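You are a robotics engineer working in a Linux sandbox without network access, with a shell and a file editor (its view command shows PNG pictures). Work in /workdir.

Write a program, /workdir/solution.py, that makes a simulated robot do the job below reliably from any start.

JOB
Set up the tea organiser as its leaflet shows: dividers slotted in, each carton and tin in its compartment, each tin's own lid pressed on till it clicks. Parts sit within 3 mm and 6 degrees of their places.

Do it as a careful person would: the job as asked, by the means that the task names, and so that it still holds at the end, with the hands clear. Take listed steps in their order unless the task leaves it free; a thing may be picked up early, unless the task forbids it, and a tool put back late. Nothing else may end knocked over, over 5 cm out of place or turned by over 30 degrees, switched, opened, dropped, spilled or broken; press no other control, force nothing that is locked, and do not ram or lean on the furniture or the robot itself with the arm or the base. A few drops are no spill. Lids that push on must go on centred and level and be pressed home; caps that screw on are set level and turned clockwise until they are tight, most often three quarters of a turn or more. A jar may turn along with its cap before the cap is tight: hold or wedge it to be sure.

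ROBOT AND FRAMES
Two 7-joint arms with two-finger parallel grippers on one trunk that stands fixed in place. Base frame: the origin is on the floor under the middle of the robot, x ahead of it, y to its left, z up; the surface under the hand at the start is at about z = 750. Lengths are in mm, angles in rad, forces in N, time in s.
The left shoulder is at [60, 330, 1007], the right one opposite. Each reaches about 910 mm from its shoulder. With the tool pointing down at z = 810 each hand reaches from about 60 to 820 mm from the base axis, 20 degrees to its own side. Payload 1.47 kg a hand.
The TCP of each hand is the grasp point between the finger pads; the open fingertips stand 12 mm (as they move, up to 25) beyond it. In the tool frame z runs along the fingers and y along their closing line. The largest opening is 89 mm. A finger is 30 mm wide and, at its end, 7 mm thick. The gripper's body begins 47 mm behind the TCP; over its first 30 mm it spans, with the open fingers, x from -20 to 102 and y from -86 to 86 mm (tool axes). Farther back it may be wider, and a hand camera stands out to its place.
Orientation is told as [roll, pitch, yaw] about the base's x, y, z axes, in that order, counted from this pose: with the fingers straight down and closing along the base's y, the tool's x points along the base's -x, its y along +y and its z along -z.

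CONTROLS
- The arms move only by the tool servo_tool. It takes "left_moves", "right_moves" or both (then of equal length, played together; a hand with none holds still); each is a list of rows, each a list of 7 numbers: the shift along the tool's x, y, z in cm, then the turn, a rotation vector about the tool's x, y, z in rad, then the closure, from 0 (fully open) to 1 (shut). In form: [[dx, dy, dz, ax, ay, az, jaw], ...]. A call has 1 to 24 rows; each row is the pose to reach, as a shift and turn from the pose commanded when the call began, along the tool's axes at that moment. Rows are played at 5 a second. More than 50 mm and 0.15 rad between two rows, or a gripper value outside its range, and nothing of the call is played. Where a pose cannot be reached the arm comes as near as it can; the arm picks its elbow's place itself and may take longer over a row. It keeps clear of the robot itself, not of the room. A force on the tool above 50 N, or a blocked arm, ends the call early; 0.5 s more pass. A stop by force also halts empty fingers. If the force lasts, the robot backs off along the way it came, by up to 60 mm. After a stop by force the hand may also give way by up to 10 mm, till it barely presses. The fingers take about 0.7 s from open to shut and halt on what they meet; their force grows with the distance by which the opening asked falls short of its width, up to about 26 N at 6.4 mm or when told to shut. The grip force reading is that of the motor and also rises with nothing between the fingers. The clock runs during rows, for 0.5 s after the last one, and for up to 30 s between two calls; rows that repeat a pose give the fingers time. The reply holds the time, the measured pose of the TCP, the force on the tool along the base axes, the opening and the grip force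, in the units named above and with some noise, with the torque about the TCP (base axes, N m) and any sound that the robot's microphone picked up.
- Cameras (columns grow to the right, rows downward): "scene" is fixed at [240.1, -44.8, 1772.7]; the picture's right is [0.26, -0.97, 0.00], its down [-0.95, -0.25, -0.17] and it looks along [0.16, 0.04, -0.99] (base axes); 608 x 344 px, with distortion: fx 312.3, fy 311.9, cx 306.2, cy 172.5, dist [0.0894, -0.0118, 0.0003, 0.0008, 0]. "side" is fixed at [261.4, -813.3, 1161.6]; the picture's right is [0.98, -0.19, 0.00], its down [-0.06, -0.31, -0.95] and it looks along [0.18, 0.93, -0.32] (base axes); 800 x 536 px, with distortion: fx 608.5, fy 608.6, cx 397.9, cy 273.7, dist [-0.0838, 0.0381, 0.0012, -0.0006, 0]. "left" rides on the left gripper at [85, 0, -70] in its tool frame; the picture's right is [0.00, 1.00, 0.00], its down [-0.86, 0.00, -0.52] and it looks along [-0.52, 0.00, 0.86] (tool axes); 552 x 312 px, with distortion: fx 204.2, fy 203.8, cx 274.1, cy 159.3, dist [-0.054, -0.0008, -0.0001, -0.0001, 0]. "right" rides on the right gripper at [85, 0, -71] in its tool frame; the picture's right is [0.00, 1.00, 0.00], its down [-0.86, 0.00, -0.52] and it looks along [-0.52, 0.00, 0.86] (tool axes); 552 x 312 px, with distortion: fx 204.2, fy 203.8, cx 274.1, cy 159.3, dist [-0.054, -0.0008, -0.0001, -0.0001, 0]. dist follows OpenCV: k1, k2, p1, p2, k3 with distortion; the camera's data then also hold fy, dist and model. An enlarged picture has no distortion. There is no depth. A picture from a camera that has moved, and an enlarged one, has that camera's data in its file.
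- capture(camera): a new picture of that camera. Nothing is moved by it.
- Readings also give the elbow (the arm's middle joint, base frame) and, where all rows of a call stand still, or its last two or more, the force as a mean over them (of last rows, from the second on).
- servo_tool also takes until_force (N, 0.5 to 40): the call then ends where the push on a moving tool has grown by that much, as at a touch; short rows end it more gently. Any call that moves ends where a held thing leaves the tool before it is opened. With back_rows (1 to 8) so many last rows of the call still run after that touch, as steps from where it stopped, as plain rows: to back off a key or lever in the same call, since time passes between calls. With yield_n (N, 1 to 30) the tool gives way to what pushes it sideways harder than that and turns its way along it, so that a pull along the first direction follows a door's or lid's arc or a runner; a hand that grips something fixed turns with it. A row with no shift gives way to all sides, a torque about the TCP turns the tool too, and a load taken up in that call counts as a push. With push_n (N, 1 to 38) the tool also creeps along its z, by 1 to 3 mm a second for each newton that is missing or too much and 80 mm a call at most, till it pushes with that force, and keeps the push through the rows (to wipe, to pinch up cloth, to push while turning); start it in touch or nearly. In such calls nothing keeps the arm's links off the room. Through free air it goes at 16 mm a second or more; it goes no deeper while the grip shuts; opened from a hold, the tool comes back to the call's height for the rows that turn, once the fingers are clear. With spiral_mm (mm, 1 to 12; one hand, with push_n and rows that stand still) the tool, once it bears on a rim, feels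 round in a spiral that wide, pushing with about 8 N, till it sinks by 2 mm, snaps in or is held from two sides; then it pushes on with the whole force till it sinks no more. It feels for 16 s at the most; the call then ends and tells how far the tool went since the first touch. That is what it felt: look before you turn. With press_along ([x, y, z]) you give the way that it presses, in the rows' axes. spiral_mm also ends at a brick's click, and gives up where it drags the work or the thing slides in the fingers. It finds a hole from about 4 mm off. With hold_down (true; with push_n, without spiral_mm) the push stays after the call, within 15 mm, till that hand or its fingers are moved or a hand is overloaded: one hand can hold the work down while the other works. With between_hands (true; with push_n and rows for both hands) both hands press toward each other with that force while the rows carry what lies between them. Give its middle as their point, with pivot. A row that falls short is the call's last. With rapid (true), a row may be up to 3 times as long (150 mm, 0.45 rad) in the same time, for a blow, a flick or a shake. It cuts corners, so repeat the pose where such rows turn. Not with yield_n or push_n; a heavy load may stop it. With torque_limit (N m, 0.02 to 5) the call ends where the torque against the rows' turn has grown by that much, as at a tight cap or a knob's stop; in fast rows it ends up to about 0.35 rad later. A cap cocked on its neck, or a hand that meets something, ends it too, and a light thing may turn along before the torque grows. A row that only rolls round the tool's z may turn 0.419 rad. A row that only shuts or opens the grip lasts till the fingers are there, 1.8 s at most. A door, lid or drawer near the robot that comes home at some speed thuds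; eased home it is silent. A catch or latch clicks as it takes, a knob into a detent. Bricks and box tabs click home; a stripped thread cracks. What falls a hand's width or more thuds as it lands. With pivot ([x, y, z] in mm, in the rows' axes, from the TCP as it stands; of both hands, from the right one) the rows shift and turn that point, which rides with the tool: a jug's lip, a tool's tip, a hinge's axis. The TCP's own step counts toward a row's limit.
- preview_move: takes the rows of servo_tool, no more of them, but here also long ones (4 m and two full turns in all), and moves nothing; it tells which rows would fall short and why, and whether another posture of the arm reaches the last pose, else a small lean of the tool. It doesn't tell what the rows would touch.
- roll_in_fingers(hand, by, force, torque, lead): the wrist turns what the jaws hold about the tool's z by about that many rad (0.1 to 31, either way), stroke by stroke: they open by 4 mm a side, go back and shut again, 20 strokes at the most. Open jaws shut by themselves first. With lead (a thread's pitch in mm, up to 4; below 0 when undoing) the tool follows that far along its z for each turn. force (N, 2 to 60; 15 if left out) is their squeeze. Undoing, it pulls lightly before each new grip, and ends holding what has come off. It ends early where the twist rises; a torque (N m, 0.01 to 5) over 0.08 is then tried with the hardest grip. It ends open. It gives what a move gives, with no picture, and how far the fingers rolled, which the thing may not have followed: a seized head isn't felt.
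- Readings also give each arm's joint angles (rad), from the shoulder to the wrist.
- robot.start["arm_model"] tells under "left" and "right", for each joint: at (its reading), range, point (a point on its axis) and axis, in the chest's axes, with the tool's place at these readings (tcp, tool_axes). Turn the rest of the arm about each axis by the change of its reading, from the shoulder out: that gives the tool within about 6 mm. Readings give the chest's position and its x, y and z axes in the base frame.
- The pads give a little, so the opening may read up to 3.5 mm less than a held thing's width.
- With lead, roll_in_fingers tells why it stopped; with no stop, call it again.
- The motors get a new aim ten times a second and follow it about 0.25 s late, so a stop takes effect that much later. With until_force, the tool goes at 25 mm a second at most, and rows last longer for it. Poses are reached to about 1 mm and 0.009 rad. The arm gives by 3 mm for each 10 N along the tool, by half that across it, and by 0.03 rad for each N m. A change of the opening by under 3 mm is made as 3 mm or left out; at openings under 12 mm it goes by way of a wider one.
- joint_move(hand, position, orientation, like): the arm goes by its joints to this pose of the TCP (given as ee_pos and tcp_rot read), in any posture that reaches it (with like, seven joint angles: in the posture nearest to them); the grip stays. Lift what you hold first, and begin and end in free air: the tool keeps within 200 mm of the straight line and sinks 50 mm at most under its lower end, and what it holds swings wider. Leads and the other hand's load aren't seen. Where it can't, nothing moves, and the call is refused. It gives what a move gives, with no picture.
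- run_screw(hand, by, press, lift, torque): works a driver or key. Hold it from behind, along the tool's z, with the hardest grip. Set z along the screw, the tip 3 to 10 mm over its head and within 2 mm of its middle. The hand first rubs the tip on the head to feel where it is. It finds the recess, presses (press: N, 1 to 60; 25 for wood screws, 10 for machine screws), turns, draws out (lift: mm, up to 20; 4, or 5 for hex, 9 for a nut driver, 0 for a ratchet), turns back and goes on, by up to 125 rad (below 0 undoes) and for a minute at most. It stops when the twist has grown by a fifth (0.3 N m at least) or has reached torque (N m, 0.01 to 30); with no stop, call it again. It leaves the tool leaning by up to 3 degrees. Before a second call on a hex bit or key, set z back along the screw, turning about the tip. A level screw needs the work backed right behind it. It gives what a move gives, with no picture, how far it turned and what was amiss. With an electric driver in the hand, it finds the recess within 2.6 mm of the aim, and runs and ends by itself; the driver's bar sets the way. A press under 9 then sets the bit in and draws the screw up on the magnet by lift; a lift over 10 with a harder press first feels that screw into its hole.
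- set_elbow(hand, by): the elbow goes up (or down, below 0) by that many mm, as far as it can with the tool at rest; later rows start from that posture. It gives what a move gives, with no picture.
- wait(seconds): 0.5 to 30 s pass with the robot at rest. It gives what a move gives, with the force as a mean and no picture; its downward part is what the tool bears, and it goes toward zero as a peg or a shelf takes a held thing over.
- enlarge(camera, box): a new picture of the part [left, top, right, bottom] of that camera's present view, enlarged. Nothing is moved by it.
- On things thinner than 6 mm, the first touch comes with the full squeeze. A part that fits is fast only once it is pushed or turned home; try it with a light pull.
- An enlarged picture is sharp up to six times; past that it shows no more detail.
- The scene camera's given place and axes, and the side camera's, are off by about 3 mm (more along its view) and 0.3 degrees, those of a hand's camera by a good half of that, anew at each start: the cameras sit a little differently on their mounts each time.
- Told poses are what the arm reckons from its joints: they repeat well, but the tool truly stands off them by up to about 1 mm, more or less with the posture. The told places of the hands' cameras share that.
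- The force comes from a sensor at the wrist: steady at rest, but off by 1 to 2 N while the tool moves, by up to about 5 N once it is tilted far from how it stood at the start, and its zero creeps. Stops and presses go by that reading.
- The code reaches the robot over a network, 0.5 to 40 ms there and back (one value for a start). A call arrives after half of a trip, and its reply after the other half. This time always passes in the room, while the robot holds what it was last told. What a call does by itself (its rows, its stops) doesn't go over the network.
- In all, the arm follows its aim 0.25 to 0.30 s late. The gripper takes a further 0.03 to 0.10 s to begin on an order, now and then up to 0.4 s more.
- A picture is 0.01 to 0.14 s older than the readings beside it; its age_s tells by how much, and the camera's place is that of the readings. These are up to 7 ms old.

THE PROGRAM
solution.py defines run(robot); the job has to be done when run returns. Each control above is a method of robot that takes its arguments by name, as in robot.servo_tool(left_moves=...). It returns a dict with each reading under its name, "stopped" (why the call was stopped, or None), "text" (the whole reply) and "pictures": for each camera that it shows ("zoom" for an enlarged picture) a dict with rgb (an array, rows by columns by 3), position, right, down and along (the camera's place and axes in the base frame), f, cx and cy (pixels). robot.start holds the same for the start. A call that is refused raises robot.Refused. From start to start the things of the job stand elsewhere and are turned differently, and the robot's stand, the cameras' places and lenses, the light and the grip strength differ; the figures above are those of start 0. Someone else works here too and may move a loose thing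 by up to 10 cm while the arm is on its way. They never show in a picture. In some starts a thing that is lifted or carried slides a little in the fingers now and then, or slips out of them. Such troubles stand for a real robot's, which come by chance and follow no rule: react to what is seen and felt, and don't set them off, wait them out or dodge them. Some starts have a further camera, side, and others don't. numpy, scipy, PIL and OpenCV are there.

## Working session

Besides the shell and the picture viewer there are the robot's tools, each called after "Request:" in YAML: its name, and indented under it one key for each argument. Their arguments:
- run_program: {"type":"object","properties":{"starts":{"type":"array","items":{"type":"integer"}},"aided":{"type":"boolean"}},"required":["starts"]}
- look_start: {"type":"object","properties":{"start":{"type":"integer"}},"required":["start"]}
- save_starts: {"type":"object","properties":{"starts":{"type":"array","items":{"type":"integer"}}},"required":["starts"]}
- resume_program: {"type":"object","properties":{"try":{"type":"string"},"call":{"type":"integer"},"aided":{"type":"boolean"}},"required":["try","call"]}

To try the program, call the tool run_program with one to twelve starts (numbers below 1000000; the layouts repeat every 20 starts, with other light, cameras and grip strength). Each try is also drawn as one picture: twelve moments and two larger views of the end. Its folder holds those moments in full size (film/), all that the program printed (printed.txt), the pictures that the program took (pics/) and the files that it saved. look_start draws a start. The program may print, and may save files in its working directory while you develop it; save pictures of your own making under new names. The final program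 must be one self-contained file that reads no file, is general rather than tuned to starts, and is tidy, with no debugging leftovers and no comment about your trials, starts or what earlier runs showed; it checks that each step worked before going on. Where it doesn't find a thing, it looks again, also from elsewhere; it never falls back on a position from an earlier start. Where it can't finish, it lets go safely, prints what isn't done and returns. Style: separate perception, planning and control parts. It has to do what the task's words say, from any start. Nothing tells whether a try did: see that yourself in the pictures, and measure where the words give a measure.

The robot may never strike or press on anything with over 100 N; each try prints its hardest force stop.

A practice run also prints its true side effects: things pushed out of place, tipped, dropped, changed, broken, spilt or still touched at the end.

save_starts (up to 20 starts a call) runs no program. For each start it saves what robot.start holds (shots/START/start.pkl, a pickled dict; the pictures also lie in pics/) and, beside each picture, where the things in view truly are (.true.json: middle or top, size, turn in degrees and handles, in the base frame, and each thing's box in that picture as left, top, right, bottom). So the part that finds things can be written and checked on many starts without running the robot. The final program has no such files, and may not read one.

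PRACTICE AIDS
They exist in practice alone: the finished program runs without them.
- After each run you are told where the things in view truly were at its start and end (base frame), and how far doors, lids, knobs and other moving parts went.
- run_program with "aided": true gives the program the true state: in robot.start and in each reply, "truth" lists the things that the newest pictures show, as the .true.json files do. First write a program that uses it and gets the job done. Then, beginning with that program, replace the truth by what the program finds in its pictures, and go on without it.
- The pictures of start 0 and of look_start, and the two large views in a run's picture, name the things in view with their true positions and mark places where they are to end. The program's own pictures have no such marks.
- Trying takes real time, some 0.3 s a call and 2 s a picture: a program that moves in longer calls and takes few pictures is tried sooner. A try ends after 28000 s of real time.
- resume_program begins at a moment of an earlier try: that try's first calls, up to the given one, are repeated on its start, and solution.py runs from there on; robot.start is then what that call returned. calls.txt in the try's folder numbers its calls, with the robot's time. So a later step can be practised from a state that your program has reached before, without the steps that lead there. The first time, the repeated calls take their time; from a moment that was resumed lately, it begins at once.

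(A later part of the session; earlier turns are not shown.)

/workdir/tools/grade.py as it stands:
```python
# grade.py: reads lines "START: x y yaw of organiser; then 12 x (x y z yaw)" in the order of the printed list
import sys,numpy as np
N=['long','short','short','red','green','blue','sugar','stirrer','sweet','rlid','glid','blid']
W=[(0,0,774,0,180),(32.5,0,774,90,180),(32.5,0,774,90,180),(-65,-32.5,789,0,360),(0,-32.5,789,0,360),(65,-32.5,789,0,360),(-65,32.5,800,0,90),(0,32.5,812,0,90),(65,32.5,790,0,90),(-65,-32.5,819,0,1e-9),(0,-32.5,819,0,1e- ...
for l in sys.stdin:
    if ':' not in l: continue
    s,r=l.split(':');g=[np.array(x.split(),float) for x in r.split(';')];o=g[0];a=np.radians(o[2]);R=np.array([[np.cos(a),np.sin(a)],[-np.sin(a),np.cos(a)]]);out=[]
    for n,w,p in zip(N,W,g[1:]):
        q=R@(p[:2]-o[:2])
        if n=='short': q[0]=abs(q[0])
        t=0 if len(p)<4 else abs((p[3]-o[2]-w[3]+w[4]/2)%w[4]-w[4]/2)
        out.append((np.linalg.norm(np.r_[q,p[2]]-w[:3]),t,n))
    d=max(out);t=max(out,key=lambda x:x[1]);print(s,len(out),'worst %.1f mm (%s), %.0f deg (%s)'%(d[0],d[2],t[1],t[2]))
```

```bash
cd /workdir && python3 tools/grade.py <<'E'
147: 536 -36 -98; 536 -36 774 -98; 531 -69 774 -8; 540 -4 774 -8; 514 33 789 -99; 504 -31 789 -98; 494 -95 789 -98; 578 23 800 172; 569 -41 812 -98; 558 -105 790 82; 514 33 819; 504 -31 819; 494 -95 819
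148: 449 51 -89; 449 51 774 -90; 449 18 774 1; 449 83 774 1; 417 115 789 -89; 417 51 789 -90; 417 -14 789 -90; 481 115 800 -89; 482 50 812 -179; 482 -14 790 0; 417 115 819; 417 51 819; 417 -14 819
150: 503 49 -90; 503 49 774 -90; 503 16 774 180; 503 81 774 180; 470 115 789 -90; 470 50 789 -90; 470 -16 789 -90; 536 113 800 90; 536 49 812 -90; 536 -16 790 -180; 470 115 819; 470 50 819; 470 -16 819
151: 565 51 -89; 566 51 774 -89; 566 19 774 1; 565 84 774 1; 532 115 789 -91; 534 50 789 -88; 534 -15 789 -90; 598 117 800 1; 598 51 812 -179; 599 -14 790 1; 532 115 819; 534 50 819; 534 -15 819
152: 439 -65 91; 439 -65 774 -89; 439 -33 774 -179; 439 -98 774 -179; 472 -130 789 90; 472 -66 789 94; 470 1 789 91; 407 -131 800 -179; 406 -67 812 -89; 405 -1 790 -179; 472 -130 819; 472 -66 819; 470 1 819
E
sed -n 35,130p runs/101_start149/calls.txt | tr '\n' ';'; ls runs/101_start149/pics | grep png | head -50 | tr '\n' ' '
```

```text
147 12 worst 1.1 mm (sugar), 1 deg (red)
148 12 worst 1.7 mm (sugar), 1 deg (long)
150 12 worst 1.1 mm (sugar), 0 deg (long)
151 12 worst 1.7 mm (sugar), 2 deg (red)
152 12 worst 1.6 mm (green), 3 deg (green)
35 63.4 s servo_tool;36 65.9 s joint_move;37 66.9 s servo_tool;38 66.9 s enlarge;39 67.8 s servo_tool;40 70.2 s joint_move;41 71.2 s servo_tool;42 71.2 s enlarge;43 72.1 s servo_tool;44 74.7 s joint_move;45 75.6 s servo_tool;46 75.7 s enlarge;47 91.8 s servo_tool;48 94.7 s joint_move;49 96.4 s servo_tool;50 99.7 s joint_move;51 100.8 s servo_tool;52 100.8 s enlarge;53 104.0 s joint_move;54 104.0 s enlarge;55 107.0 s joint_move;56 107.0 s enlarge;57 110.0 s servo_tool;58 113.5 s joint_move;59 117.3 s joint_move;60 118.6 s servo_tool;61 118.6 s enlarge;62 120.3 s servo_tool;63 125.8 s servo_tool;64 125.8 s enlarge;65 127.0 s wait;66 128.0 s wait;67 129.0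 s wait;68 130.2 s servo_tool;69 131.8 s servo_tool;70 133.0 s servo_tool;71 133.9 s servo_tool;72 134.9 s wait;73 135.9 s wait;74 137.0 s wait;75 140.8 s servo_tool;76 140.8 s enlarge;77 140.8 s enlarge;78 140.9 s enlarge;79 142.3 s servo_tool;80 142.3 s enlarge;81 142.3 s enlarge;82 142.4 s enlarge;83 143.8 s servo_tool;84 143.8 s enlarge;85 145.1 s servo_tool;86 145.1 s enlarge;87 146.5 s servo_tool;88 146.5 s enlarge;89 147.9 s servo_tool;90 147.9 s enlarge;91 149.2 s servo_tool;92 149.2 s enlarge;93 150.5 s wait;94 151.5 s wait;95 152.5 s wait;96 155.3 s servo_tool;97 156.5 s servo_tool;98 158.0 s servo_tool;99 159.6 s servo_tool;100 160.8 s joint_move;101 160.8 s enlarge;102 163.8 s joint_move;103 163.8 s enlarge;104 166.9 s joint_move;105 166.9 s enlarge;106 177.2 s servo_tool;107 180.2 s joint_move;108 180.2 s enlarge;109 185.4 s joint_move;110 185.4 s capture;111 190.6 s joint_move;112 190.6 s capture;113 195.0 s joint_move;114 200.1 s joint_move;115 200.2 s capture;116 205.4 s joint_move;117 205.4 s capture;118 224.1 s servo_tool;119 226.1 s joint_move;120 226.1 s enlarge;121 228.9 s joint_move;122 228.9 s enlarge;123 230.1 s servo_tool;124 233.7 s joint_move;125 234.8 s servo_tool;126 234.9 s enlarge;127 244.2 s servo_tool;128 247.0 s joint_move;129 247.0 s enlarge;130 251.0 s joint_move;000_left.png 000_right.png 000_scene.png 000_side.png 003_zoom.png 006_right.png 009_right.png 013_left.png 016_left.png 021_zoom.png 026_zoom.png 030_zoom.png 035_zoom.png 043_zoom.png 048_zoom.png 053_zoom.png 057_zoom.png 065_zoom.png 067_zoom.png 070_zoom.png 076_zoom.png 080_zoom.png 094_zoom.png 095_zoom.png 096_zoom.png 099_zoom.png 100_zoom.png 101_zoom.png 103_zoom.png 105_zoom.png 107_zoom.png 109_zoom.png 111_zoom.png 122_zoom.png 124_zoom.png 126_zoom.png 130_zoom.png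 132_right.png 135_right.png 138_left.png 141_left.png 145_zoom.png 147_zoom.png 151_zoom.png 155_zoom.png 157_zoom.png 161_zoom.png 165_zoom.png 167_right.png 170_right.png 
```

```bash
cd /workdir && cat src/c_perception.py
```

```text
from b_models import *
# ======================================================================================
# Perception
# ======================================================================================

WORK_AREA = np.array([(170.0, -440.0), (820.0, 420.0)])
STANDING = np.array([30, 30, 1.0, 0.002, 0.002, 0.5])     # how far a fit may stray from its guess
HELD = np.array([3, 3, 3, 0.02, 0.02, 0.02])
HELD_FAST = np.array([3, 3, 1, 1e-4, 1e-4, 0.02])
HELD_EDGE_ON = np.array([3, 1, 0.01, 1e-4, 1e-4, 0.02])
ANY_WAY = np.array([8, 8, 8, 0.2, 0.2, 0.2])
FLAT = np.array([8, 8, 1, 1e-4, 1e-4, 0.2])
FAR = 2000.0
GREYS = ('white', 'black', 'metal')
TABLE_TINT = np.array([0.09, -0.26])                      # log of red/green and blue/green


def ramp(value, low, high):
    return np.clip((value - low) / (high - low), 0, 1)


def colour_match(colour, tone):
    """From 0 to 1, how well tones (redness, blueness, lightness against the table's) fit a colour."""
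    red, blue, light = np.moveaxis(tone, -1, 0)
    neutral = ramp(abs(red + 0.04), 0.13, 0.09) * ramp(abs(blue - 0.15), 0.23, 0.17)
    dark, lit = ramp(light - 2.2 * blue, -0.95, -1.15), ramp(light, -0.9, -0.7)
    warmth = red + 0.5 * blue                              # the same for a wood in light and in shade
    rules = {
        'red': lambda: ramp(red, 0.3, 0.42) * ramp(blue, -0.3, -0.2),
        'green': lambda: ramp(red, -0.15, -0.25) * ramp(blue, -0.02, -0.12),
        'blue': lambda: ramp(blue, 0.34, 0.42) * ramp(red, -0.1, -0.17),
        'yellow': lambda: ramp(blue, -0.35, -0.5) * ramp(abs(red - 0.12), 0.22, 0.14),
        'white': lambda: neutral * (1 - dark) * ramp(blue, 0.06, 0.11),
        'black': lambda: neutral * dark,
        'metal': lambda: neutral * ramp(blue, 0.06, 0.11),
        'walnut': lambda: ramp(abs(warmth - 0.2), 0.115, 0.085) * ramp(abs(blue + 0.12), 0.38, 0.3),
        'pine': lambda: ramp(abs(warmth - 0.072), 0.055, 0.032) * ramp(abs(blue + 0.14), 0.28, 0.2),
        'table': lambda: ramp(np.hypot(red, blue * 0.7), 0.11, 0.07) * ramp(blue, 0.095, 0.06) * lit,
        'mat': lambda: ramp(np.hypot(red + 0.3, blue - 0.1), 0.14, 0.09) * lit,
    }
    return rules[colour]()


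class View:
    """One picture with its camera.  Blockers are bodies in front of the scene, such as the hand."""

    def __init__(self, picture, told=None, correction=np.zeros(6), blockers=(), table_tone=None):
        axes = np.column_stack([picture['right'], picture['down'], picture['along']])
        self.told = told or Pose(picture['position'], Rotation.from_matrix(axes).as_matrix())
        self.camera = self.told.nudged(correction)
        self.focal = np.array([picture['f'], picture.get('fy', picture['f'])])
        self.centre = np.array([picture['cx'], picture['cy']])
        self.radial = np.asarray(picture.get('dist', (0.0, 0.0)))[:2]
        self.rgb = np.asarray(picture['rgb'], np.float32)
        self.size = np.array(self.rgb.shape[1::-1])
        self.blockers = list(blockers)
        self.table_tone = table_tone
        self._cache = {}

    def project(self, points, camera=None):
        camera = camera or self.camera
        local = (points - camera.p) @ camera.R
        flat = local[..., :2] / np.maximum(local[..., 2:], 1e-3)
        r2 = np.minimum((flat ** 2).sum(axis=-1, keepdims=True), 4.0)
        return self.centre + self.focal * flat * (1 + self.radial[0] * r2 + self.radial[1] * r2 ** 2)

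    def pixels_per_mm(self, point):
        return self.focal[0] / max(30.0, (point - self.camera.p) @ self.camera.R[:, 2])

    def contains(self, pixels, margin=2):
        return ((pixels >= margin) & (pixels <= self.size - 1 - margin)).all(axis=-1)

    def sees(self, points, solids=()):
        seen = self.contains(self.project(points), 4)
        for solid in (*self.blockers, *solids):
            seen[seen] = solid.entry(self.camera.p, points[seen]) > 1
        return seen

    @staticmethod
    def sample(image, pixels):
        table = pixels.reshape(len(pixels), -1, 2).astype(np.float32)
        values = cv2.remap(image, table, None, cv2.INTER_LINEAR, borderMode=cv2.BORDER_REPLICATE)
        return values.reshape(pixels.shape[:-1] + image.shape[2:])

    def cached(self, key, make):
        if key not in self._cache:
            self._cache[key] = make()
        return self._cache[key]

    def raw_tone(self):
        red, green, blue = np.log(cv2.GaussianBlur(self.rgb, (0, 0), 0.8) + 2).transpose(2, 0, 1)
        return np.dstack([red - green, blue - green, np.maximum(np.maximum(red, blue), green)])

    def measure_table_tone(self):
        """The commonest table-like tone of the work area, which takes out the camera's cast."""
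        spots = grid(np.arange(280, 680, 6.0), np.arange(-230, 280, 6.0), [TABLE]).reshape(-1, 3)
        tones = self.sample(self.raw_tone(), self.project(spots[self.sees(spots)]))
        tones = tones[tones[:, 2] > np.percentile(tones[:, 2], 45)]
        tint = TABLE_TINT
        for radius in (0.16, 0.1, 0.06, 0.05):
            gaps = np.linalg.norm(tones[:, :2] - tint, axis=1)
            near = tones[gaps <= max(radius, gaps.min())]
            tint = np.median(near[:, :2], axis=0)
        return np.array([*tint, np.median(near[:, 2]) - max(tint[0], 0)], np.float32)

    def mask(self, colour):
        tone = self.cached('tone', lambda: self.cached('raw', self.raw_tone) - self.table_tone)
        return self.cached(colour, lambda: colour_match(colour, tone).astype(np.float32))

    def surface(self, part):
        """Which pixels look like the part."""
        mask = self.mask(part.colour)
        return np.maximum(mask, self.mask('metal')) if part.kind == 'tin' else mask

    def depth(self, solids):
        """For each pixel, the depth of the nearest of the solids, or FAR."""
        coarse = grid(np.arange(0, self.size[1] + 3, 3.0), np.arange(0, self.size[0] + 3, 3.0))
        bent = flat = (coarse[..., ::-1] - self.centre) / self.focal
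        for _ in range(5):
            r2 = (flat ** 2).sum(axis=-1, keepdims=True)
            flat = bent / (1 + self.radial[0] * r2 + self.radial[1] * r2 ** 2)
        ends = self.camera @ (FAR * np.dstack([flat, np.ones(flat.shape[:2])]))
        depth = (FAR * first_hit(solids, self.camera.p, ends)).astype(np.float32)
        return depth.repeat(3, axis=0).repeat(3, axis=1)[1:self.size[1] + 1, 1:self.size[0] + 1]

    def silhouette(self, solids):
        return (self.depth(solids) < FAR).astype(np.float32)

    def clear(self, pixels):
        """Whether the pixels show the scene, being in the picture and not behind a blocker."""
        blocked = self.cached('blocked', lambda: self.silhouette(self.blockers))
        return self.contains(pixels) & (self.sample(blocked, pixels) < 0.5)

    def edge_field(self, blur):
        """The direction of edges as a doubled angle, about equally strong for all clear edges."""
        def make():
            smooth = np.log(cv2.GaussianBlur(self.rgb, (0, 0), max(0.7, 0.6 * blur)) + 20)
            dy, dx = np.gradient(smooth, axis=(0, 1))
            xx, yy, xy = (dx * dx).sum(axis=2), (dy * dy).sum(axis=2), (dx * dy).sum(axis=2)
            floor = (0.07 / max(1.0, 0.6 * blur)) ** 2
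            return cv2.GaussianBlur(np.dstack([xx - yy, 2 * xy]) / (xx + yy + floor)[..., None],
                                    (0, 0), 0.6 * blur)
        return self.cached(('edges', blur), make)


def frame_around(view, pixels):
    """The box of the view's picture to enlarge so that it shows the pixels."""
    low, high = np.maximum(pixels.min(axis=0), 0), np.minimum(pixels.max(axis=0), view.size)
    size = view.size * np.clip(((high - low) / view.size).max(), 1 / 6, 1.0)
    corner = np.clip((low + high - size) / 2, 0, view.size - size)
    return [int(v) for v in (*corner, *(corner + size))]


# ---- Fitting a shape's edges to pictures ---------------------------------------------

@dataclass
class Fit:
    pose: Pose
    support: float            # the share of the edges in sight that the pictures bear out
    count: int                # how many edge samples were in sight


def visible_edges(view, shape, pose, solids):
    """The shape's edge samples in sight (own frame), their pixels and their normals in the picture."""
    eye = pose.inverse() @ view.camera.p
    edges = shape.outline(eye)
    own = [solid.placed(pose, -0.25) for solid in shape.solids]
    rays = edges[:, :3] - eye
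    end_on = abs((rays * edges[:, 3:]).sum(axis=1)) > 0.98 * np.linalg.norm(rays, axis=1)
    edges = edges[view.sees(pose @ edges[:, :3], [*own, *solids]) & ~end_on]
    pixels = view.project(pose @ edges[:, :3])
    run = view.project(pose @ (edges[:, :3] + 0.5 * edges[:, 3:])) - pixels
    run /= np.linalg.norm(run, axis=1, keepdims=True) + 1e-9
    return edges[:, :3], pixels, np.c_[-run[:, 1], run[:, 0]]


def nearest_edges(view, pixels, normals, reach):
    """The offset along each normal to the likeliest edge within reach, and that edge's strength."""
    steps = np.arange(-np.ceil(reach) - 2, np.ceil(reach) + 2.1, 0.5)
    runs = np.c_[normals[:, 1], -normals[:, 0]]
    taps = (pixels[:, None, None] + normals[:, None, None] * steps[:, None, None]
            + runs[:, None, None] * np.arange(-2, 2.1)[:, None])
    profile = view.sample(view.rgb, taps).mean(axis=2)
    slope = 2 * ndimage.gaussian_filter1d(profile, 1.3, axis=1, order=1, mode='nearest')
    slope = np.linalg.norm(slope, axis=2)
    strength = slope / (profile.mean(axis=2) + 30)
    peaks = (slope == ndimage.maximum_filter1d(slope, 3, axis=1)) & (abs(steps) <= reach + 0.25)
    merit = np.sqrt(strength) * peaks * np.exp(-0.5 * (steps / reach) ** 2)
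    rows, best = np.arange(len(pixels)), np.clip(merit.argmax(axis=1), 1, len(steps) - 2)
    before, at, after = (slope[rows, best + k] for k in (-1, 0, 1))
    fraction = np.clip(0.5 * (before - after) / np.minimum(before - 2 * at + after, -1e-6), -1, 1)
    return steps[best] + 0.5 * fraction, (strength * peaks)[rows, best]


def edge_equations(view, shape, pose, solids, reach_mm):
    """Weighted linear equations for twists of the part and of the camera, and which edges agree."""
    points, pixels, normals = visible_edges(view, shape, pose, solids)
    if len(points) == 0:
        return np.zeros((0, 12)), np.zeros(0), np.zeros(0, bool)
    scale = view.pixels_per_mm(pose @ shape.middle)
    reach = max(1.5, reach_mm * scale)
    offsets, strength = nearest_edges(view, pixels, normals, reach)
    columns = []
    for k, twist in enumerate(np.tile(np.diag([0.01] * 3 + [1e-4] * 3), (2, 1))):
        moved = (view.project(pose.nudged(twist) @ points) if k < 6
                 else view.project(pose @ points, view.camera.nudged(twist)))
        columns.append(((moved - pixels) * normals).sum(axis=1) / twist.max())
    weights = np.sqrt(ramp(strength, 0.015, 0.08) / (1 + (offsets / (0.35 * reach)) ** 2))
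    agreeing = (strength > 0.025) & (abs(offsets) < max(1.0, 0.5 * scale))
    return np.column_stack(columns) * weights[:, None], offsets * weights, agreeing


def refine(shape, guess, views, solids=(), freedom=STANDING, reaches=(2.5, 1.5, 1.0, 0.6, 0.6)):
    """Moves the guess until the shape's edges lie on the pictures' edges."""
    pose = guess
    prior = np.kron(np.eye(2), turn(-UP * guess.yaw) @ guess.R) / freedom[:, None]
    for reach in reaches:
        found = [edge_equations(view, shape, pose, solids, reach) for view in views]
        slopes, offsets, agreeing = (np.concatenate(column) for column in zip(*found))
        slopes[:, 5] *= shape.symmetry > 0        # a round part's edges tell nothing of its turn
        system = np.vstack([slopes[:, :6], prior])
        wanted = np.r_[offsets, -prior @ guess.twist_to(pose)]
        pose = pose.nudged(np.linalg.lstsq(system, wanted, rcond=None)[0])
    return Fit(pose, agreeing.mean() if len(agreeing) else 0.0, len(agreeing))


def best_of(shape, poses, shifts, views, solids, step):
    """Of the poses, each tried at every shift, the one whose edges best meet those in the pictures."""
    best_score, best = -np.inf, poses[0]
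    for pose in poses:
        scores, count = np.zeros(len(shifts)), 20
        for view in views:
            points, _, normals = visible_edges(view, shape, pose, solids)
            if len(points) == 0:
                continue
            blur = 2.0 ** np.round(np.log2(np.clip(0.7 * step * view.pixels_per_mm(pose.p), 1, 8)))
            doubled = np.c_[normals[:, 0] ** 2 - normals[:, 1] ** 2, 2 * normals.prod(axis=1)]
            pixels = view.project(pose @ points + shifts[:, None])
            scores += (view.sample(view.edge_field(blur), pixels) * doubled).sum(axis=(1, 2))
            count += len(points)
        if scores.max() / count > best_score:
            best_score, best = scores.max() / count, pose.shifted(shifts[scores.argmax()])
    return best


def locate(shape, guess, views, solids=(), reach=8.0, swing=0.05, freedom=STANDING):
    """Finds a part that stands within reach (mm) and swing (rad) of the guess."""
    step = max(1.5, reach / 6)
    span = np.arange(-np.ceil(reach / step), np.ceil(reach / step) + 0.5) * step
    turns = int(np.ceil(swing * shape.size[0] / 2 / step)) if shape.symmetry else 0
    poses = [Pose(guess.p, turn(UP * angle) @ guess.R)
             for angle in np.linspace(-swing, swing, 2 * turns + 1) * bool(turns)]
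    start = best_of(shape, poses, grid(span, span, [0.0]).reshape(-1, 3), views, solids, step)
    fits = [refine(shape, pose, views, solids, freedom) for pose in (guess, start)]
    return max(fits, key=lambda fit: fit.support)


def colour_profile(view, strip):
    """The mean colour of each row of a strip of points, on a logarithmic scale."""
    return np.log(view.sample(view.rgb, view.project(strip)).mean(axis=1) + 25)


def colour_change(profile, blur):
    """How fast the colour changes from each row of a profile to the next."""
    return np.linalg.norm(ndimage.gaussian_filter1d(profile, blur, axis=0, order=1), axis=1)


def top_sides(top, view):
    """The middle and the width of a divider's top, which runs along the x axis of the pose."""
    across = np.arange(-6, 6, 0.025)
    strip = top @ grid(np.arange(-7, 7, 0.15), across, [0.0])[:, :, 0].swapaxes(0, 1)
    change = colour_change(colour_profile(view, strip), 3)
    pairs = np.outer(change, change) * (abs(across - across[:, None] - 4.6) < 0.8)
    first, second = across[list(np.unravel_index(pairs.argmax(), pairs.shape))]
    return (first + second) / 2, second - first


def top_end(top, view):
    """Where along the x axis of the pose a divider's top breaks off.  Edges that run on to both sides of
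    it belong to the background and do not tell how strong the end's own edge must be."""
    along, aside = np.arange(-13, 20, 0.1), np.linspace(3.5, 5.5, 9)
    on, beside = (colour_profile(view, top @ grid(along, across, [0.0])[:, :, 0])
                  for across in (np.linspace(-1.5, 1.5, 13), np.r_[-aside, aside]))
    change = colour_change(on, 5)
< truncated lines 285-595 >
..., rows = middles[kept], axes[kept], np.arange(len(kept))
        evidence.blur(max(step / 2, evidence.spacing / 5))
        for _ in range(8):
            moves = random.normal(size=(len(kept), 16, 6)) * step * random.random((len(kept), 16, 1))
            moves[:, 0] = 0
            middles = (middles[:, None] + moves[..., :3]).reshape(-1, 3)
            levers = np.sqrt(radius ** 2 - np.square(shape.size) / 4)
            axes = axes.repeat(16, axis=0) @ turn(moves[..., 3:].reshape(-1, 3) / levers)
            merits = evidence.merit(middles, axes)
            best = merits.reshape(-1, 16).argmax(axis=1) + 16 * rows
            middles, axes, merits = middles[best], axes[best], merits[best]
    return [Pose(middles[k] - axes[k] @ shape.middle, axes[k])
            for k in distinct(shape, middles, axes, merits, count, 4.0)]


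def distinct(shape, middles, axes, merits, count, gap):
    """The indices of the best poses that differ from each other by about the gap."""
    halves = np.array(shape.size) / 2
    spreads = (axes * halves) @ axes.transpose(0, 2, 1)
    features = np.c_[middles, spreads.reshape(-1, 9)]
    merits, kept = merits.copy(), []
    while len(kept) < count and np.isfinite(merits.max()):
        kept.append(merits.argmax())
        merits[np.linalg.norm(features - features[kept[-1]], axis=1) < gap] = -np.inf
    return kept


def mark_contrast(shape, pose, views, solids):
    """How clearly the shape's marks show where the pose puts them."""
    first, second, normals = shape.marks.transpose(1, 0, 2)
    first, second, normals = pose @ first, pose @ second, normals @ pose.R.T
    contrast, total = 0.0, 0.5
    for view in views:
        weights = np.maximum((unit(view.camera.p - first) * normals).sum(axis=1), 0) ** 4
        weights *= view.sees(first, solids) & view.sees(second, solids)
        colours = [np.log(view.sample(view.rgb, view.project(points)) + 20) for points in (first, second)]
        contrast += weights @ np.linalg.norm(colours[0] - colours[1], axis=1)
        total += weights.sum()
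    return contrast / total


def right_way_up(shape, pose, evidence, solids):
    """The pose or its upside-down twin, by what shows of the part; in doubt the more upright one."""
    def likelihood(twin):
        if shape.kind == 'tin':
            return evidence.merit_of(twin)
        if shape.kind == 'closed tin':
            return refine(shape, twin, evidence.views, solids, ANY_WAY).support + 0.03 * twin.R[2, 2]
        return mark_contrast(shape, twin, evidence.views, solids) + 0.1 * twin.R[2, 2]

    return max(pose, pose @ Pose(2 * shape.middle, np.diag([1, -1, -1])), key=likelihood)


def laid_flat(shape, pose, evidence):
    """The pose, turned the shortest way onto a face or its round wall, and set on what is just under it."""
    up = pose.R[2]
    face = max(np.eye(3) if shape.symmetry else (UP, unit(up * (1, 1, 0))), key=lambda face: abs(face @ up))
    hinge = np.cross(pose.R @ face * np.sign(face @ up), UP)
    axes = turn(unit(hinge) * np.arcsin(np.linalg.norm(hinge))) @ pose.R
    flat = Pose(pose @ shape.middle - axes @ shape.middle, axes)
    gap = evidence.gaps(flat @ shape.points).min()
    return flat.shifted(-UP * gap * (abs(gap) < 8))


def search_any_way(part, views, area, scene, guesses):
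    """The best fit of a part in the area, however it lies, or None.  Lying flat is taken as likelier."""
    shape, evidence, solids = part.shape, Evidence(part, views, area, scene), scene.solids(part)
    spans = [np.arange(-reach, reach + 1, 2.0) for reach in (22 if shape.kind == 'divider' else 6, 6, 6)]
    offsets = grid(*spans).reshape(-1, 3)
    if part.kind != 'divider' and (standing := search(part, views, area, solids, scene.table)):
        guesses = [*guesses, standing.pose]
    options = []
    for pose in [*guesses, *likely_poses(shape, evidence, 5)]:
        pose = right_way_up(shape, pose, evidence, solids)
        pose = refine(shape, pose, views, solids, ANY_WAY, (5.0, 3.5, 2.5, 2.5)).pose
        for start, freedom, odds in ((pose, ANY_WAY, 1.0), (laid_flat(shape, pose, evidence), FLAT, 1.1)):
            start = best_of(shape, [start], offsets @ start.R.T, views, solids, 2.0)
            fit = refine(shape, right_way_up(shape, start, evidence, solids), views, solids, freedom)
            options.append((odds * fit.support * evidence.merit_of(fit.pose), fit))
    merit, fit = max(options, key=lambda option: option[0])
    gap = (fit.pose @ shape.points)[:, 2].min() - TABLE
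    fit.pose = fit.pose.shifted(-UP * gap * (-6.0 < gap < 2.0))
    return fit if merit > 0.1 else None


# ---- Markings ----------------------------------------------------------------------------

def plate_contrast(pose, views, solids):
    """How clearly a name plate stands out in hue on the organiser's front wall; 0 if none sees that wall."""
    plate, wall = (pose @ grid(along, [-70.8], [14, 21, 28]).reshape(-1, 3)
                   for along in (np.arange(-20, 21, 4.0), [-70, -60, -50, 50, 60, 70]))
    contrasts = [0.0]
    for view in views:
        ray = view.camera.p - plate.mean(axis=0)
        if -ray @ pose.R[:, 1] > 0.15 * np.linalg.norm(ray) and view.sees(np.r_[plate, wall], solids).all():
            tones = view.cached('raw', view.raw_tone)
            on, beside = (view.sample(tones, view.project(spots)).mean(axis=0) for spots in (plate, wall))
            contrasts.append(np.linalg.norm((on - beside)[:2]))
    return max(contrasts)


def label_contrast(view, foot, solids):
    """For each degree round a tin, how much its wall at the label's height stands out from the wall below
    and above.  It is nan where something may be in the way."""
    levels = np.r_[16, 18, 20, 27:46:2, 51, 53]
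    points = foot + 26.0 * circle(1, 0, 360)[:, None] + np.outer(levels, UP)
    seen = view.sees(points.reshape(-1, 3), [solid.placed(Pose(), 1.5) for solid in solids])
    below, band, above = np.split(np.log(view.sample(view.rgb, view.project(points)) + 100), [3, -2], axis=1)
    share = ramp(levels[3:-2, None], 18, 52)
    plain = (1 - share) * below.mean(axis=1, keepdims=True) + share * above.mean(axis=1, keepdims=True)
    contrast = np.linalg.norm(band - plain, axis=2).mean(axis=1)
    return np.where(seen.reshape(360, -1).all(axis=1), contrast, np.nan)


def read_label(sightings, solids):
    """The likeliest yaw at which a tin's label is its front, and whether an end of it, seen head-on,
    settles that.  Each sighting is a view, with the place of the tin's foot as that view shows it."""
    angles = np.radians(np.arange(360))
    rays = np.array([view.camera.p - foot for view, foot in sightings])
    askew = abs(wrap(angles - np.arctan2(rays[:, 1], rays[:, 0])[:, None]))
    contrasts = np.array([label_contrast(view, foot, solids) for view, foot in sightings])
    before, after = (np.mean([np.roll(contrasts, way * k, axis=1) for k in range(1, 7)], axis=0)
                     for way in (1, -1))
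    steps = np.nan_to_num([after - 2 * before, before - 2 * after]) * (askew < 0.5)
    if steps.max() > 0.1:
        end, _, degree = np.unravel_index(steps.argmax(), steps.shape)
        return angles[degree] + (LABEL_SPAN, -LABEL_SPAN)[end] + np.pi / 2, True
    evidence = np.nansum((ramp(contrasts, 0.04, 0.09) - 0.5) * (askew < 0.77), axis=0)
    scores = (abs(wrap(angles[:, None] - angles)) < LABEL_SPAN) @ evidence
    return np.angle(np.exp(1j * angles[scores > scores.max() - 0.5]).sum()) + np.pi / 2, False


# ---- The scene ---------------------------------------------------------------------------

class Scene:
    """What is known of the table: the kit's parts, and the tops of whatever else stands about."""

    def __init__(self):
        self.organiser = Part('organiser', organiser_shape(), 'walnut')
        self.stand = Part('stand', stand_shape(), 'black')
        self.steps = leaflet_steps(self.organiser)
        self.parts = [self.organiser, self.stand, *(part for step in self.steps for part in step)]
        self.table = None         # the space over the table top, as a solid
        self.clutter = np.zeros((0, 3))

    def of_kind(self, *kinds):
        return [part for kind in kinds for part in self.parts if part.kind == kind]

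    def known(self, *without):
        return [part for part in self.parts if part.pose and part not in without]

    def riders(self, part):
        return [other for other in self.parts if other.holder is part]

    def solids(self, *without):
        return [solid for part in self.known(*without) for solid in part.solids(-0.25)]

    def obstacles(self, *without):
        return np.vstack([self.clutter, *(part.pose @ part.shape.points for part in self.known(*without))])

    def move(self, part, pose):
        """Gives the part a new pose, and so all that rests in it."""
        for rider in self.riders(part):
            self.move(rider, pose @ (part.pose.inverse() @ rider.pose))
        part.pose = pose

    @staticmethod
    def close(lid):
        """Once a lid has clicked, it is but a piece of its tin."""
        lid.home.shape = closed_tin_shape()
        lid.pose, lid.holder, lid.doubted = None, None, False

    def sight(self, part, views):
        """Looks for an upright part close to where it should be.  Returns whether it is there.
        Shade and glare may hide a colour; on the bare table a whole outline is proof enough."""
        solids = self.solids(part)
        fit = locate(part.shape, part.pose, views, solids, 8.0, 16 / part.shape.size[0])
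        coloured = part.kind not in ('lid', 'carton') or colour_share(part, fit.pose, views, solids) > 0.2
        outlined = part.holder is None and fit.support > 0.9
        if fit.support < 0.55 or fit.count < 20 or not (coloured or outlined):
            return False
        if part.kind != 'divider' or part.holder is not part.home:      # else its grooves tell its place
            self.move(part, fit.pose.levelled(part.pose.p[2]))
        return True

    def find(self, part, views, area=WORK_AREA):
        """Searches the area for a part that stands on the table."""
        fit = search(part, views, area, self.solids(part, *self.riders(part)), self.table)
        if fit is None or fit.support < 0.5:
            return False
        yaw = fit.pose.yaw
        if part.pose and part.shape.symmetry:
            yaw = part.pose.yaw + wrap(yaw - part.pose.yaw, part.shape.symmetry)
        self.move(part, Pose.level(*fit.pose.p[:2], TABLE, yaw))
        return True

    def follow(self, part, views, area):
        """Finds a part that stands on the table, at its last place or else in the area.
        The stand is always searched for, as its slots would also fit it to a place a little way off."""
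        return (part is not self.stand and self.sight(part, views)) or self.find(part, views, area)

    def refind(self, part, views, area, least_support=0.52):
        """Finds a part that may have been moved, alone or with its holder, or that may have fallen."""
        if part.home is None:
            return self.follow(part, views, area)
        base = part.holder and (part.holder.holder or part.holder)
        if base and self.refind(base, views, area) and self.sight(part, views):
            return True
        self.sight(self.organiser, views)
        seat = part.home.pose @ part.place
        fit = search_any_way(part, views, area, self, [part.pose, seat])
        if fit is None or fit.support < least_support:
            return False
        part.pose, part.holder, part.label_read = fit.pose, None, False
        if part.at_home(2.5 if part.kind in ('divider', 'lid') else 7.0, 0.2):
            part.pose = seat if part.kind == 'divider' else fit.pose.levelled(seat.p[2])
            part.holder = part.home
        return True

    def recheck(self, parts, views, area):
        """Brings up to date those of the parts that stand on the table in the area."""
        for part in parts:
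            inside = ((area[0] < part.pose.p[:2]) & (part.pose.p[:2] < area[1])).all()
            if inside and part.holder is None and part.upright:
                self.follow(part, views, area)

    def find_dividers(self, views):
        """Tells which of the stand's three slots holds the long divider."""
        long, *short = self.of_kind('divider')
        slots = [self.stand.pose @ Pose((0, k * STAND_PITCH, STAND_FLOOR)) for k in (-1, 0, 1)]
        slots.sort(key=lambda slot: np.linalg.norm(slot.p - self.organiser.pose.p))
        supports = [refine(long.shape, slot, views, self.solids(long, *short)).support for slot in slots]
        slots.insert(0, slots.pop(int(np.argmax(supports))))
        for divider, slot in zip([long, *short], slots):
            divider.pose, divider.holder = slot, self.stand

    def find_front(self, views):
        """Turns the organiser's frame so that its front is the wall with the name plate."""
        poses = [self.organiser.pose @ Pose.level(0, 0, 0, yaw) for yaw in (0, np.pi)]
        contrasts = [plate_contrast(pose, views, self.solids()) for pose in poses]
        self.organiser.pose = poses[int(np.argmax(contrasts))]
        return max(contrasts) > max(0.12, 2 * min(contrasts))

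    def find_table(self, views):
        """Outlines the table top, as far as it lies in the work area."""
        xs, ys = (np.arange(low - 60, high + 60, 5.0) for low, high in WORK_AREA.T)
        masks = [view.mask('table') for view in views]
        share = plan_view(views, masks, [0 * mask for mask in masks], xs, ys, TABLE)
        patches, _ = ndimage.label(ndimage.binary_opening(share > 0.65, iterations=2))
        sizes = np.bincount(patches.ravel())
        sides = ConvexHull(grid(xs, ys)[(patches > 0) & (sizes[patches] > 0.05 * sizes[1:].max())]).equations
        self.table = Solid(sides * (1, 1, 0), -sides[:, 2])

    def map_clutter(self, views):
        """Marks the space over the table through which hardly any view shows the table."""
        cell, layer = 5.0, 13.0
        voxels = grid(*(np.arange(low, high + 60, cell) for low, high in WORK_AREA.T),
                      TABLE + np.arange(0, 105, layer))
        bare, count = np.zeros((2, *voxels.shape[:3]))
        for view in views:
            pixels = view.project(voxels)
            known = view.silhouette([solid for part in self.known() for solid in part.solids(4.0)])
            telling = view.clear(pixels) & (view.sample(known, pixels) < 0.5)
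            bare += telling * view.sample(np.maximum(view.mask('table'), view.mask('mat')), pixels)
            count += telling
        filled = bare < 0.3 * count
        inland = self.table.distance(voxels[:, :, 0]) < -15
        feet = ndimage.binary_opening(filled[:, :, 1] & inland, iterations=2)
        filled &= ndimage.binary_dilation(feet, iterations=2)[..., None]
        filled = with_leaflet(np.maximum.accumulate(filled[..., ::-1], axis=2)[..., ::-1], voxels, feet)
        self.clutter = voxels[filled & ~ndimage.binary_erosion(filled)] + UP * layer / 2
```

```bash
cd /workdir && cat src/b_models.py; cat tools/mont.py
```

```text
from a_geometry import *
# ======================================================================================
# Models: the kit, the leaflet's plan and the hand
# ======================================================================================

TABLE = 750.0
FLOOR, RIM = 6.0, 42.0        # heights of the organiser's floor and rim
PITCH = 65.0                  # from one compartment to the next
STAND_FLOOR, STAND_PITCH = 4.0, 35.0
DIVIDER_TOP = 4.82            # how wide a divider's top looks, between its rounded edges
NOTCH = 7.0                   # how wide a divider's notch looks
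LID_SEAT = 59.0               # height of a lid's lower edge on its tin
LEAFLET_SLOPE = 2.0           # the leaflet's board leans back at least so far: rise over run
LABEL_SPAN = 1.16             # a tin's label reaches so far to either side of the tin's front


@dataclass(eq=False)
class Shape:
    """A part's form.  Its origin is the middle of its underside, z is up, -y is its front."""
    kind: str
    size: tuple
    solids: list
    edges: np.ndarray
    symmetry: float           # the least turn that leaves the form as it was; 0 if it is round
    barrel: tuple = None      # radius, bottom and top of a tin's round wall
    marks: np.ndarray = None  # rows of two points and a normal: unlike spots that tell up from down
    top_run: float = None     # of a divider: from one end to where its top breaks off past the middle

    @property
    def middle(self):
        return UP * self.size[2] / 2

    def outline(self, eye):
        """The edges that a picture taken from the eye (in the part's frame) can show."""
        if self.barrel is None:
            return self.edges
        radius, bottom, top = self.barrel
        spread = np.arccos(radius / max(np.hypot(*eye[:2]), radius))
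        sides = []
        for angle in np.arctan2(eye[1], eye[0]) + np.array([-spread, spread]):
            x, y = radius * np.cos(angle), radius * np.sin(angle)
            sides.append(line_edge((x, y, bottom), (x, y, top), 3.0))
        return np.vstack([self.edges, *sides])

    @cached_property
    def points(self):
        """Points all over the part: on its edges, its tops and its outer walls."""
        spans = (np.linspace(-size / 2, size / 2, int(size / 5) + 2) for size in self.size[:2])
        spots, hull = grid(*spans, [0.0]).reshape(-1, 3), self.skin(6.0)[0]
        points = [self.edges[:, :3]]
        for solid in self.solids:
            top = spots + UP * solid.offsets[solid.normals[:, 2].argmax()]
            points += [top[solid.distance(top) < 0.1], hull[solid.distance(hull) < 1.5]]
        return np.vstack(points)

    def skin(self, spacing):
        """Points all over the part's hull, and their normals scaled by the area that each stands for."""
        size = np.array(self.size)
        counts = np.maximum(np.round(size / spacing), 1)
        points, normals = [], []
        for axis, side in product(range(3), (-1, 1)):
            spans = [(np.arange(count) + 0.5) / count - 0.5 for count in counts]
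            spans[axis] = [side / 2]
            face = grid(*spans).reshape(-1, 3) * size
            points.append(face)
            area = size.prod() / size[axis] / len(face)
            normals.append(np.tile(side * area * np.eye(3)[axis], (len(face), 1)))
        points, normals = np.vstack(points), np.vstack(normals)
        if not self.symmetry:
            outward = unit(points[:, :2])
            points[:, :2] = outward * abs(points[:, :2]).max(axis=1, keepdims=True)
            normals[:, :2] = outward * abs(normals[:, :2]).max(axis=1, keepdims=True)
        return points + self.middle, normals

    def corners(self, margin=0.0):
        length, width, height = self.size
        return np.vstack([rectangle(length / 2 + margin, width / 2 + margin, z) for z in (0, height)])


def marks_around(first, second, normal, count):
    """Marks given for the part's front, repeated at count places around it."""
    rows = np.stack(np.broadcast_arrays(first, second, normal), axis=-2).reshape(-1, 3, 3)
    return np.vstack([rows @ turn(UP * 2 * np.pi * k / count).T for k in range(count)])


def organiser_shape():
    outer, inner, half_groove, depth = np.array([103, 70.5]), np.array([95, 62.5]), 3.1, 3.7
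    solids = [Solid.box((*-outer, 0), (*outer, FLOOR))]
    edges = [box_edges(*outer, RIM)]
    for quarter in range(4):
        wall = Pose.level(0, 0, 0, quarter * np.pi / 2)
        face, half = np.roll(inner, quarter)
        solids.append(Solid.box((face, -half - 8, 0), (face + 8, half + 8, RIM)).placed(wall))
        grooves = [-PITCH / 2, PITCH / 2] if quarter % 2 else [0.0]
        stops = [-half, *(g + side * half_groove for g in grooves for side in (-1, 1)), half]
        lines = [((face, a, RIM), (face, b, RIM)) for a, b in zip(stops[::2], stops[1::2])]
        for y in stops[1:-1]:
            lines += [((face, y, RIM), (face + depth, y, RIM)), ((face, y, 18), (face, y, RIM))]
        edges += [line_edge(wall @ a, wall @ b) for a, b in lines]
    return Shape('organiser', (*2 * outer, RIM), solids, np.vstack(edges), np.pi)


def block_shape(kind, length, width, height):
    solid = Solid.box((-length / 2, -width / 2, 0), (length / 2, width / 2, height))
    edges = box_edges(length / 2, width / 2, height, 4.0)
    return Shape(kind, (length, width, height), [solid], edges, np.pi / (2 if length == width else 1))


def stand_shape():
    shape = block_shape('stand', 160.0, 96.0, 15.0)
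    stops = [-48.0, *(k * STAND_PITCH + side * 3.3 for k in (-1, 0, 1) for side in (-1, 1)), 48.0]
    shape.solids = [Solid.box((-80, -48, 0), (80, 48, STAND_FLOOR)),
                    *(Solid.box((-80, a, 0), (80, b, 15)) for a, b in zip(stops[::2], stops[1::2]))]
    return shape


def carton_shape(height):
    """The lettering near a carton's top tells its top from its bottom."""
    shape = block_shape('carton', 52.0, 52.0, height)
    letters = grid(np.arange(-20, 19, 1.5), [-26], np.array([0.81, 0.83, 0.85]) * height)
    shape.marks = marks_around(letters, letters + (1.8, 0, 0), (0, -1, 0), 4)
    return shape


def squeezed(shape, direction, width):
    """A carton as it is between fingers that close along the direction."""
    size = list(shape.size)
    size[int(np.argmax(np.abs(direction)))] = width
    return block_shape(shape.kind, *size)


def divider_shape(length, notches, notch_heights, top_run):
    shape = block_shape('divider', length, 5.0, 36.0)
    shape.top_run = top_run
    ends = [line_edge((x, -1.8, 36), (x, 1.8, 36), 0.7) for x in (-length / 2, length / 2)]
    shape.edges = np.vstack([shape.edges, *ends])
    gaps = grid(notches, [-2.5], notch_heights)
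    shape.marks = marks_around(gaps, gaps + (8, 0, 0), (0, -1, 0), 2)
    return shape


def tin_shape():
    solids = [Solid.cylinder(26.0, 0, 58.5), Solid.cylinder(24.8, 58.5, 65.0)]
    rings = ((26.0, 0), (26.0, 58.5), (24.85, 64.9), (23.9, 66.0), (22.3, 66.0))
    edges = np.vstack([circle_edge(*ring) for ring in rings])
    return Shape('tin', (52.0, 52.0, 66.0), solids, edges, 0.0, (26.0, 0, 58.5))


def lid_shape():
    edges = np.vstack([circle_edge(*ring) for ring in ((27.0, 0.3), (26.25, 9.4), (24.9, 11.2))])
    hollow = marks_around((0, -24.5, 3), (0, -15, 9.5), (0, 0.5, -0.85), 24)
    return Shape('lid', (55.0, 55.0, 11.0), [Solid.cylinder(26.2, 0, 9.6)], edges, 0.0, None, hollow)


def closed_tin_shape():
    tin, lid, seat = tin_shape(), lid_shape(), Pose(UP * LID_SEAT)
    solids = [tin.solids[0], lid.solids[0].placed(seat)]
    edges = np.vstack([circle_edge(26.0, 0), lid.edges + np.r_[seat.p, 0, 0, 0]])
    return Shape('closed tin', (55.0, 55.0, 70.0), solids, edges, 0.0, tin.barrel)


@dataclass(eq=False)
class Part:
    name: str
    shape: Shape
    colour: str
    home: 'Part' = None       # the part that the leaflet puts it in or on
    place: Pose = None        # where, in that part's frame
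    holder: 'Part' = None     # the part that it now sits in or on, if any
    pose: Pose = None         # where it was last seen, in the base frame; None while it is held
    doubted: bool = False     # whether it has to be looked for
    label_read: bool = False  # of a tin: whether its pose tells where its label faces
    hemmed_in: bool = False   # whether its neighbours leave no room to set it straight

    @property
    def kind(self):
        return self.shape.kind

    @property
    def label_unknown(self):
        return self.shape.barrel is not None and not self.label_read

    @property
    def upright(self):
        return self.pose.R[2, 2] > np.cos(0.07)

    def at_home(self, shift, angle):
        """Whether it is upright and within the shift and the angle of its place."""
        twist = (self.home.pose @ self.place).twist_to(self.pose)
        turned = wrap(twist[5], self.shape.symmetry) if self.shape.symmetry else twist[5] * self.label_read
        return self.upright and np.linalg.norm(twist[:3]) < shift and abs(turned) < angle

    @property
    def done(self):
        if self.kind == 'lid':
            return self.home.kind == 'closed tin'
        limits = (2.7, 0.09) if self.hemmed_in else (2.0, 0.07)
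        return not (self.doubted or self.label_unknown) and self.holder is self.home and self.at_home(*limits)

    def solids(self, margin=0.0):
        return [solid.placed(self.pose, margin) for solid in self.shape.solids]


def leaflet_steps(organiser):
    """The leaflet's steps, each a list of parts.  The tins' row is the one by the name plate."""
    def cell(column, row, yaw=0.0):
        return Pose.level(column * PITCH, row * PITCH / 2, FLOOR, yaw)

    long_shape = divider_shape(196.0, [-PITCH / 2, PITCH / 2], [24, 27, 30, 33], (196 + PITCH - NOTCH) / 2)
    short_shape = divider_shape(131.0, [0], [3, 6, 9, 12], 131.0)
    long = [Part('long divider', long_shape, 'pine', organiser, cell(0, 0))]
    short = [Part(f'{name} short divider', short_shape, 'pine', organiser, cell(column, 0, np.pi / 2))
             for name, column in (('left', -0.5), ('right', 0.5))]
    fillings = ('sweetener', 'yellow', 68.0, 1), ('sugar', 'white', 88.0, -1), ('stirrer', 'black', 112.0, 0)
    cartons = [Part(f'{name} carton', carton_shape(height), colour, organiser, cell(column, 1))
               for name, colour, height, column in fillings]
    tins = [Part(f'{colour} tin', tin_shape(), colour, organiser, cell(column, -1))
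            for colour, column in (('green', 0), ('red', -1), ('blue', 1))]
    lids = [Part(f'{tin.colour} lid', lid_shape(), tin.colour, tin, Pose(UP * LID_SEAT)) for tin in tins]
    return [long, short, cartons, tins, lids]


FULL_OPENING = 89.0
POINTING_DOWN = np.diag([-1.0, 1.0, -1.0])


def tool_pose(x, y, z, yaw):
    """The tool pointing down.  At yaw 0 its camera is on the robot's side."""
    return Pose((x, y, z), turn(UP * yaw) @ POINTING_DOWN)


def fingertip(opening):
    """How far the fingertips stand beyond the TCP: the fingers swing on 55 mm links."""
    return np.sqrt(55.0 ** 2 - (opening / 2 - 9.0) ** 2) - 29.5


def hand_boxes(opening, camera=True, fingers=True):
    """The hand's bulk as boxes (low and high corner) in the tool frame."""
    pad, tip = opening / 2, fingertip(opening)
    boxes = [((-21, -52, -83), (28, 52, -47)), ((-56, -52, -200), (38, 52, -82))]
    if camera:
        boxes += [((73, -16, -100), (111, 16, -65)), ((38, -8, -135), (75, 8, -85))]
    finger = [((-15.7, pad, tip - 40), (15.7, pad + 7, tip)),
              ((-8, pad, tip - 40), (8, pad + 13.5, tip - 9.5)),
              ((-14, pad - 4, -50), (14, pad + 17.5, tip - 39))]
    finger += [((-8, 0, -82), (8, pad + 25.5 + 8 * k, tip - 44 - 7.5 * k)) for k in range(4)]
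    for (x0, y0, z0), (x1, y1, z1) in finger * fingers:
        boxes += [((x0, y0, z0), (x1, y1, z1)), ((x0, -y1, z0), (x1, -y0, z1))]
    return np.array(boxes, float)


def hand_points(opening):
    """Points all through the hand, in the tool frame."""
    blocks = [grid(*(np.linspace(low, high, int((high - low) / 9) + 2) for low, high in box.T))
              for box in hand_boxes(opening)]
    return np.vstack([block.reshape(-1, 3) for block in blocks])
import sys, cv2, numpy as np
# usage: mont.py out cols scale files...
out,cols,sc=sys.argv[1],int(sys.argv[2]),float(sys.argv[3])
ims=[cv2.imread(f) for f in sys.argv[4:]]
ims=[cv2.resize(i,None,fx=sc,fy=sc,interpolation=cv2.INTER_CUBIC if sc>1 else cv2.INTER_AREA) for i in ims]
H=max(i.shape[0] for i in ims);W=max(i.shape[1] for i in ims)
rows=(len(ims)+cols-1)//cols
M=np.zeros((rows*H,cols*W,3),np.uint8)
for k,i in enumerate(ims):
    r,c=divmod(k,cols); M[r*H:r*H+i.shape[0],c*W:c*W+i.shape[1]]=i
    cv2.putText(M,sys.argv[4+k].split('/')[-1][:-4],(c*W+4,r*H+14),0,0.45,(0,255,255),1)
cv2.imwrite(out,M)
```

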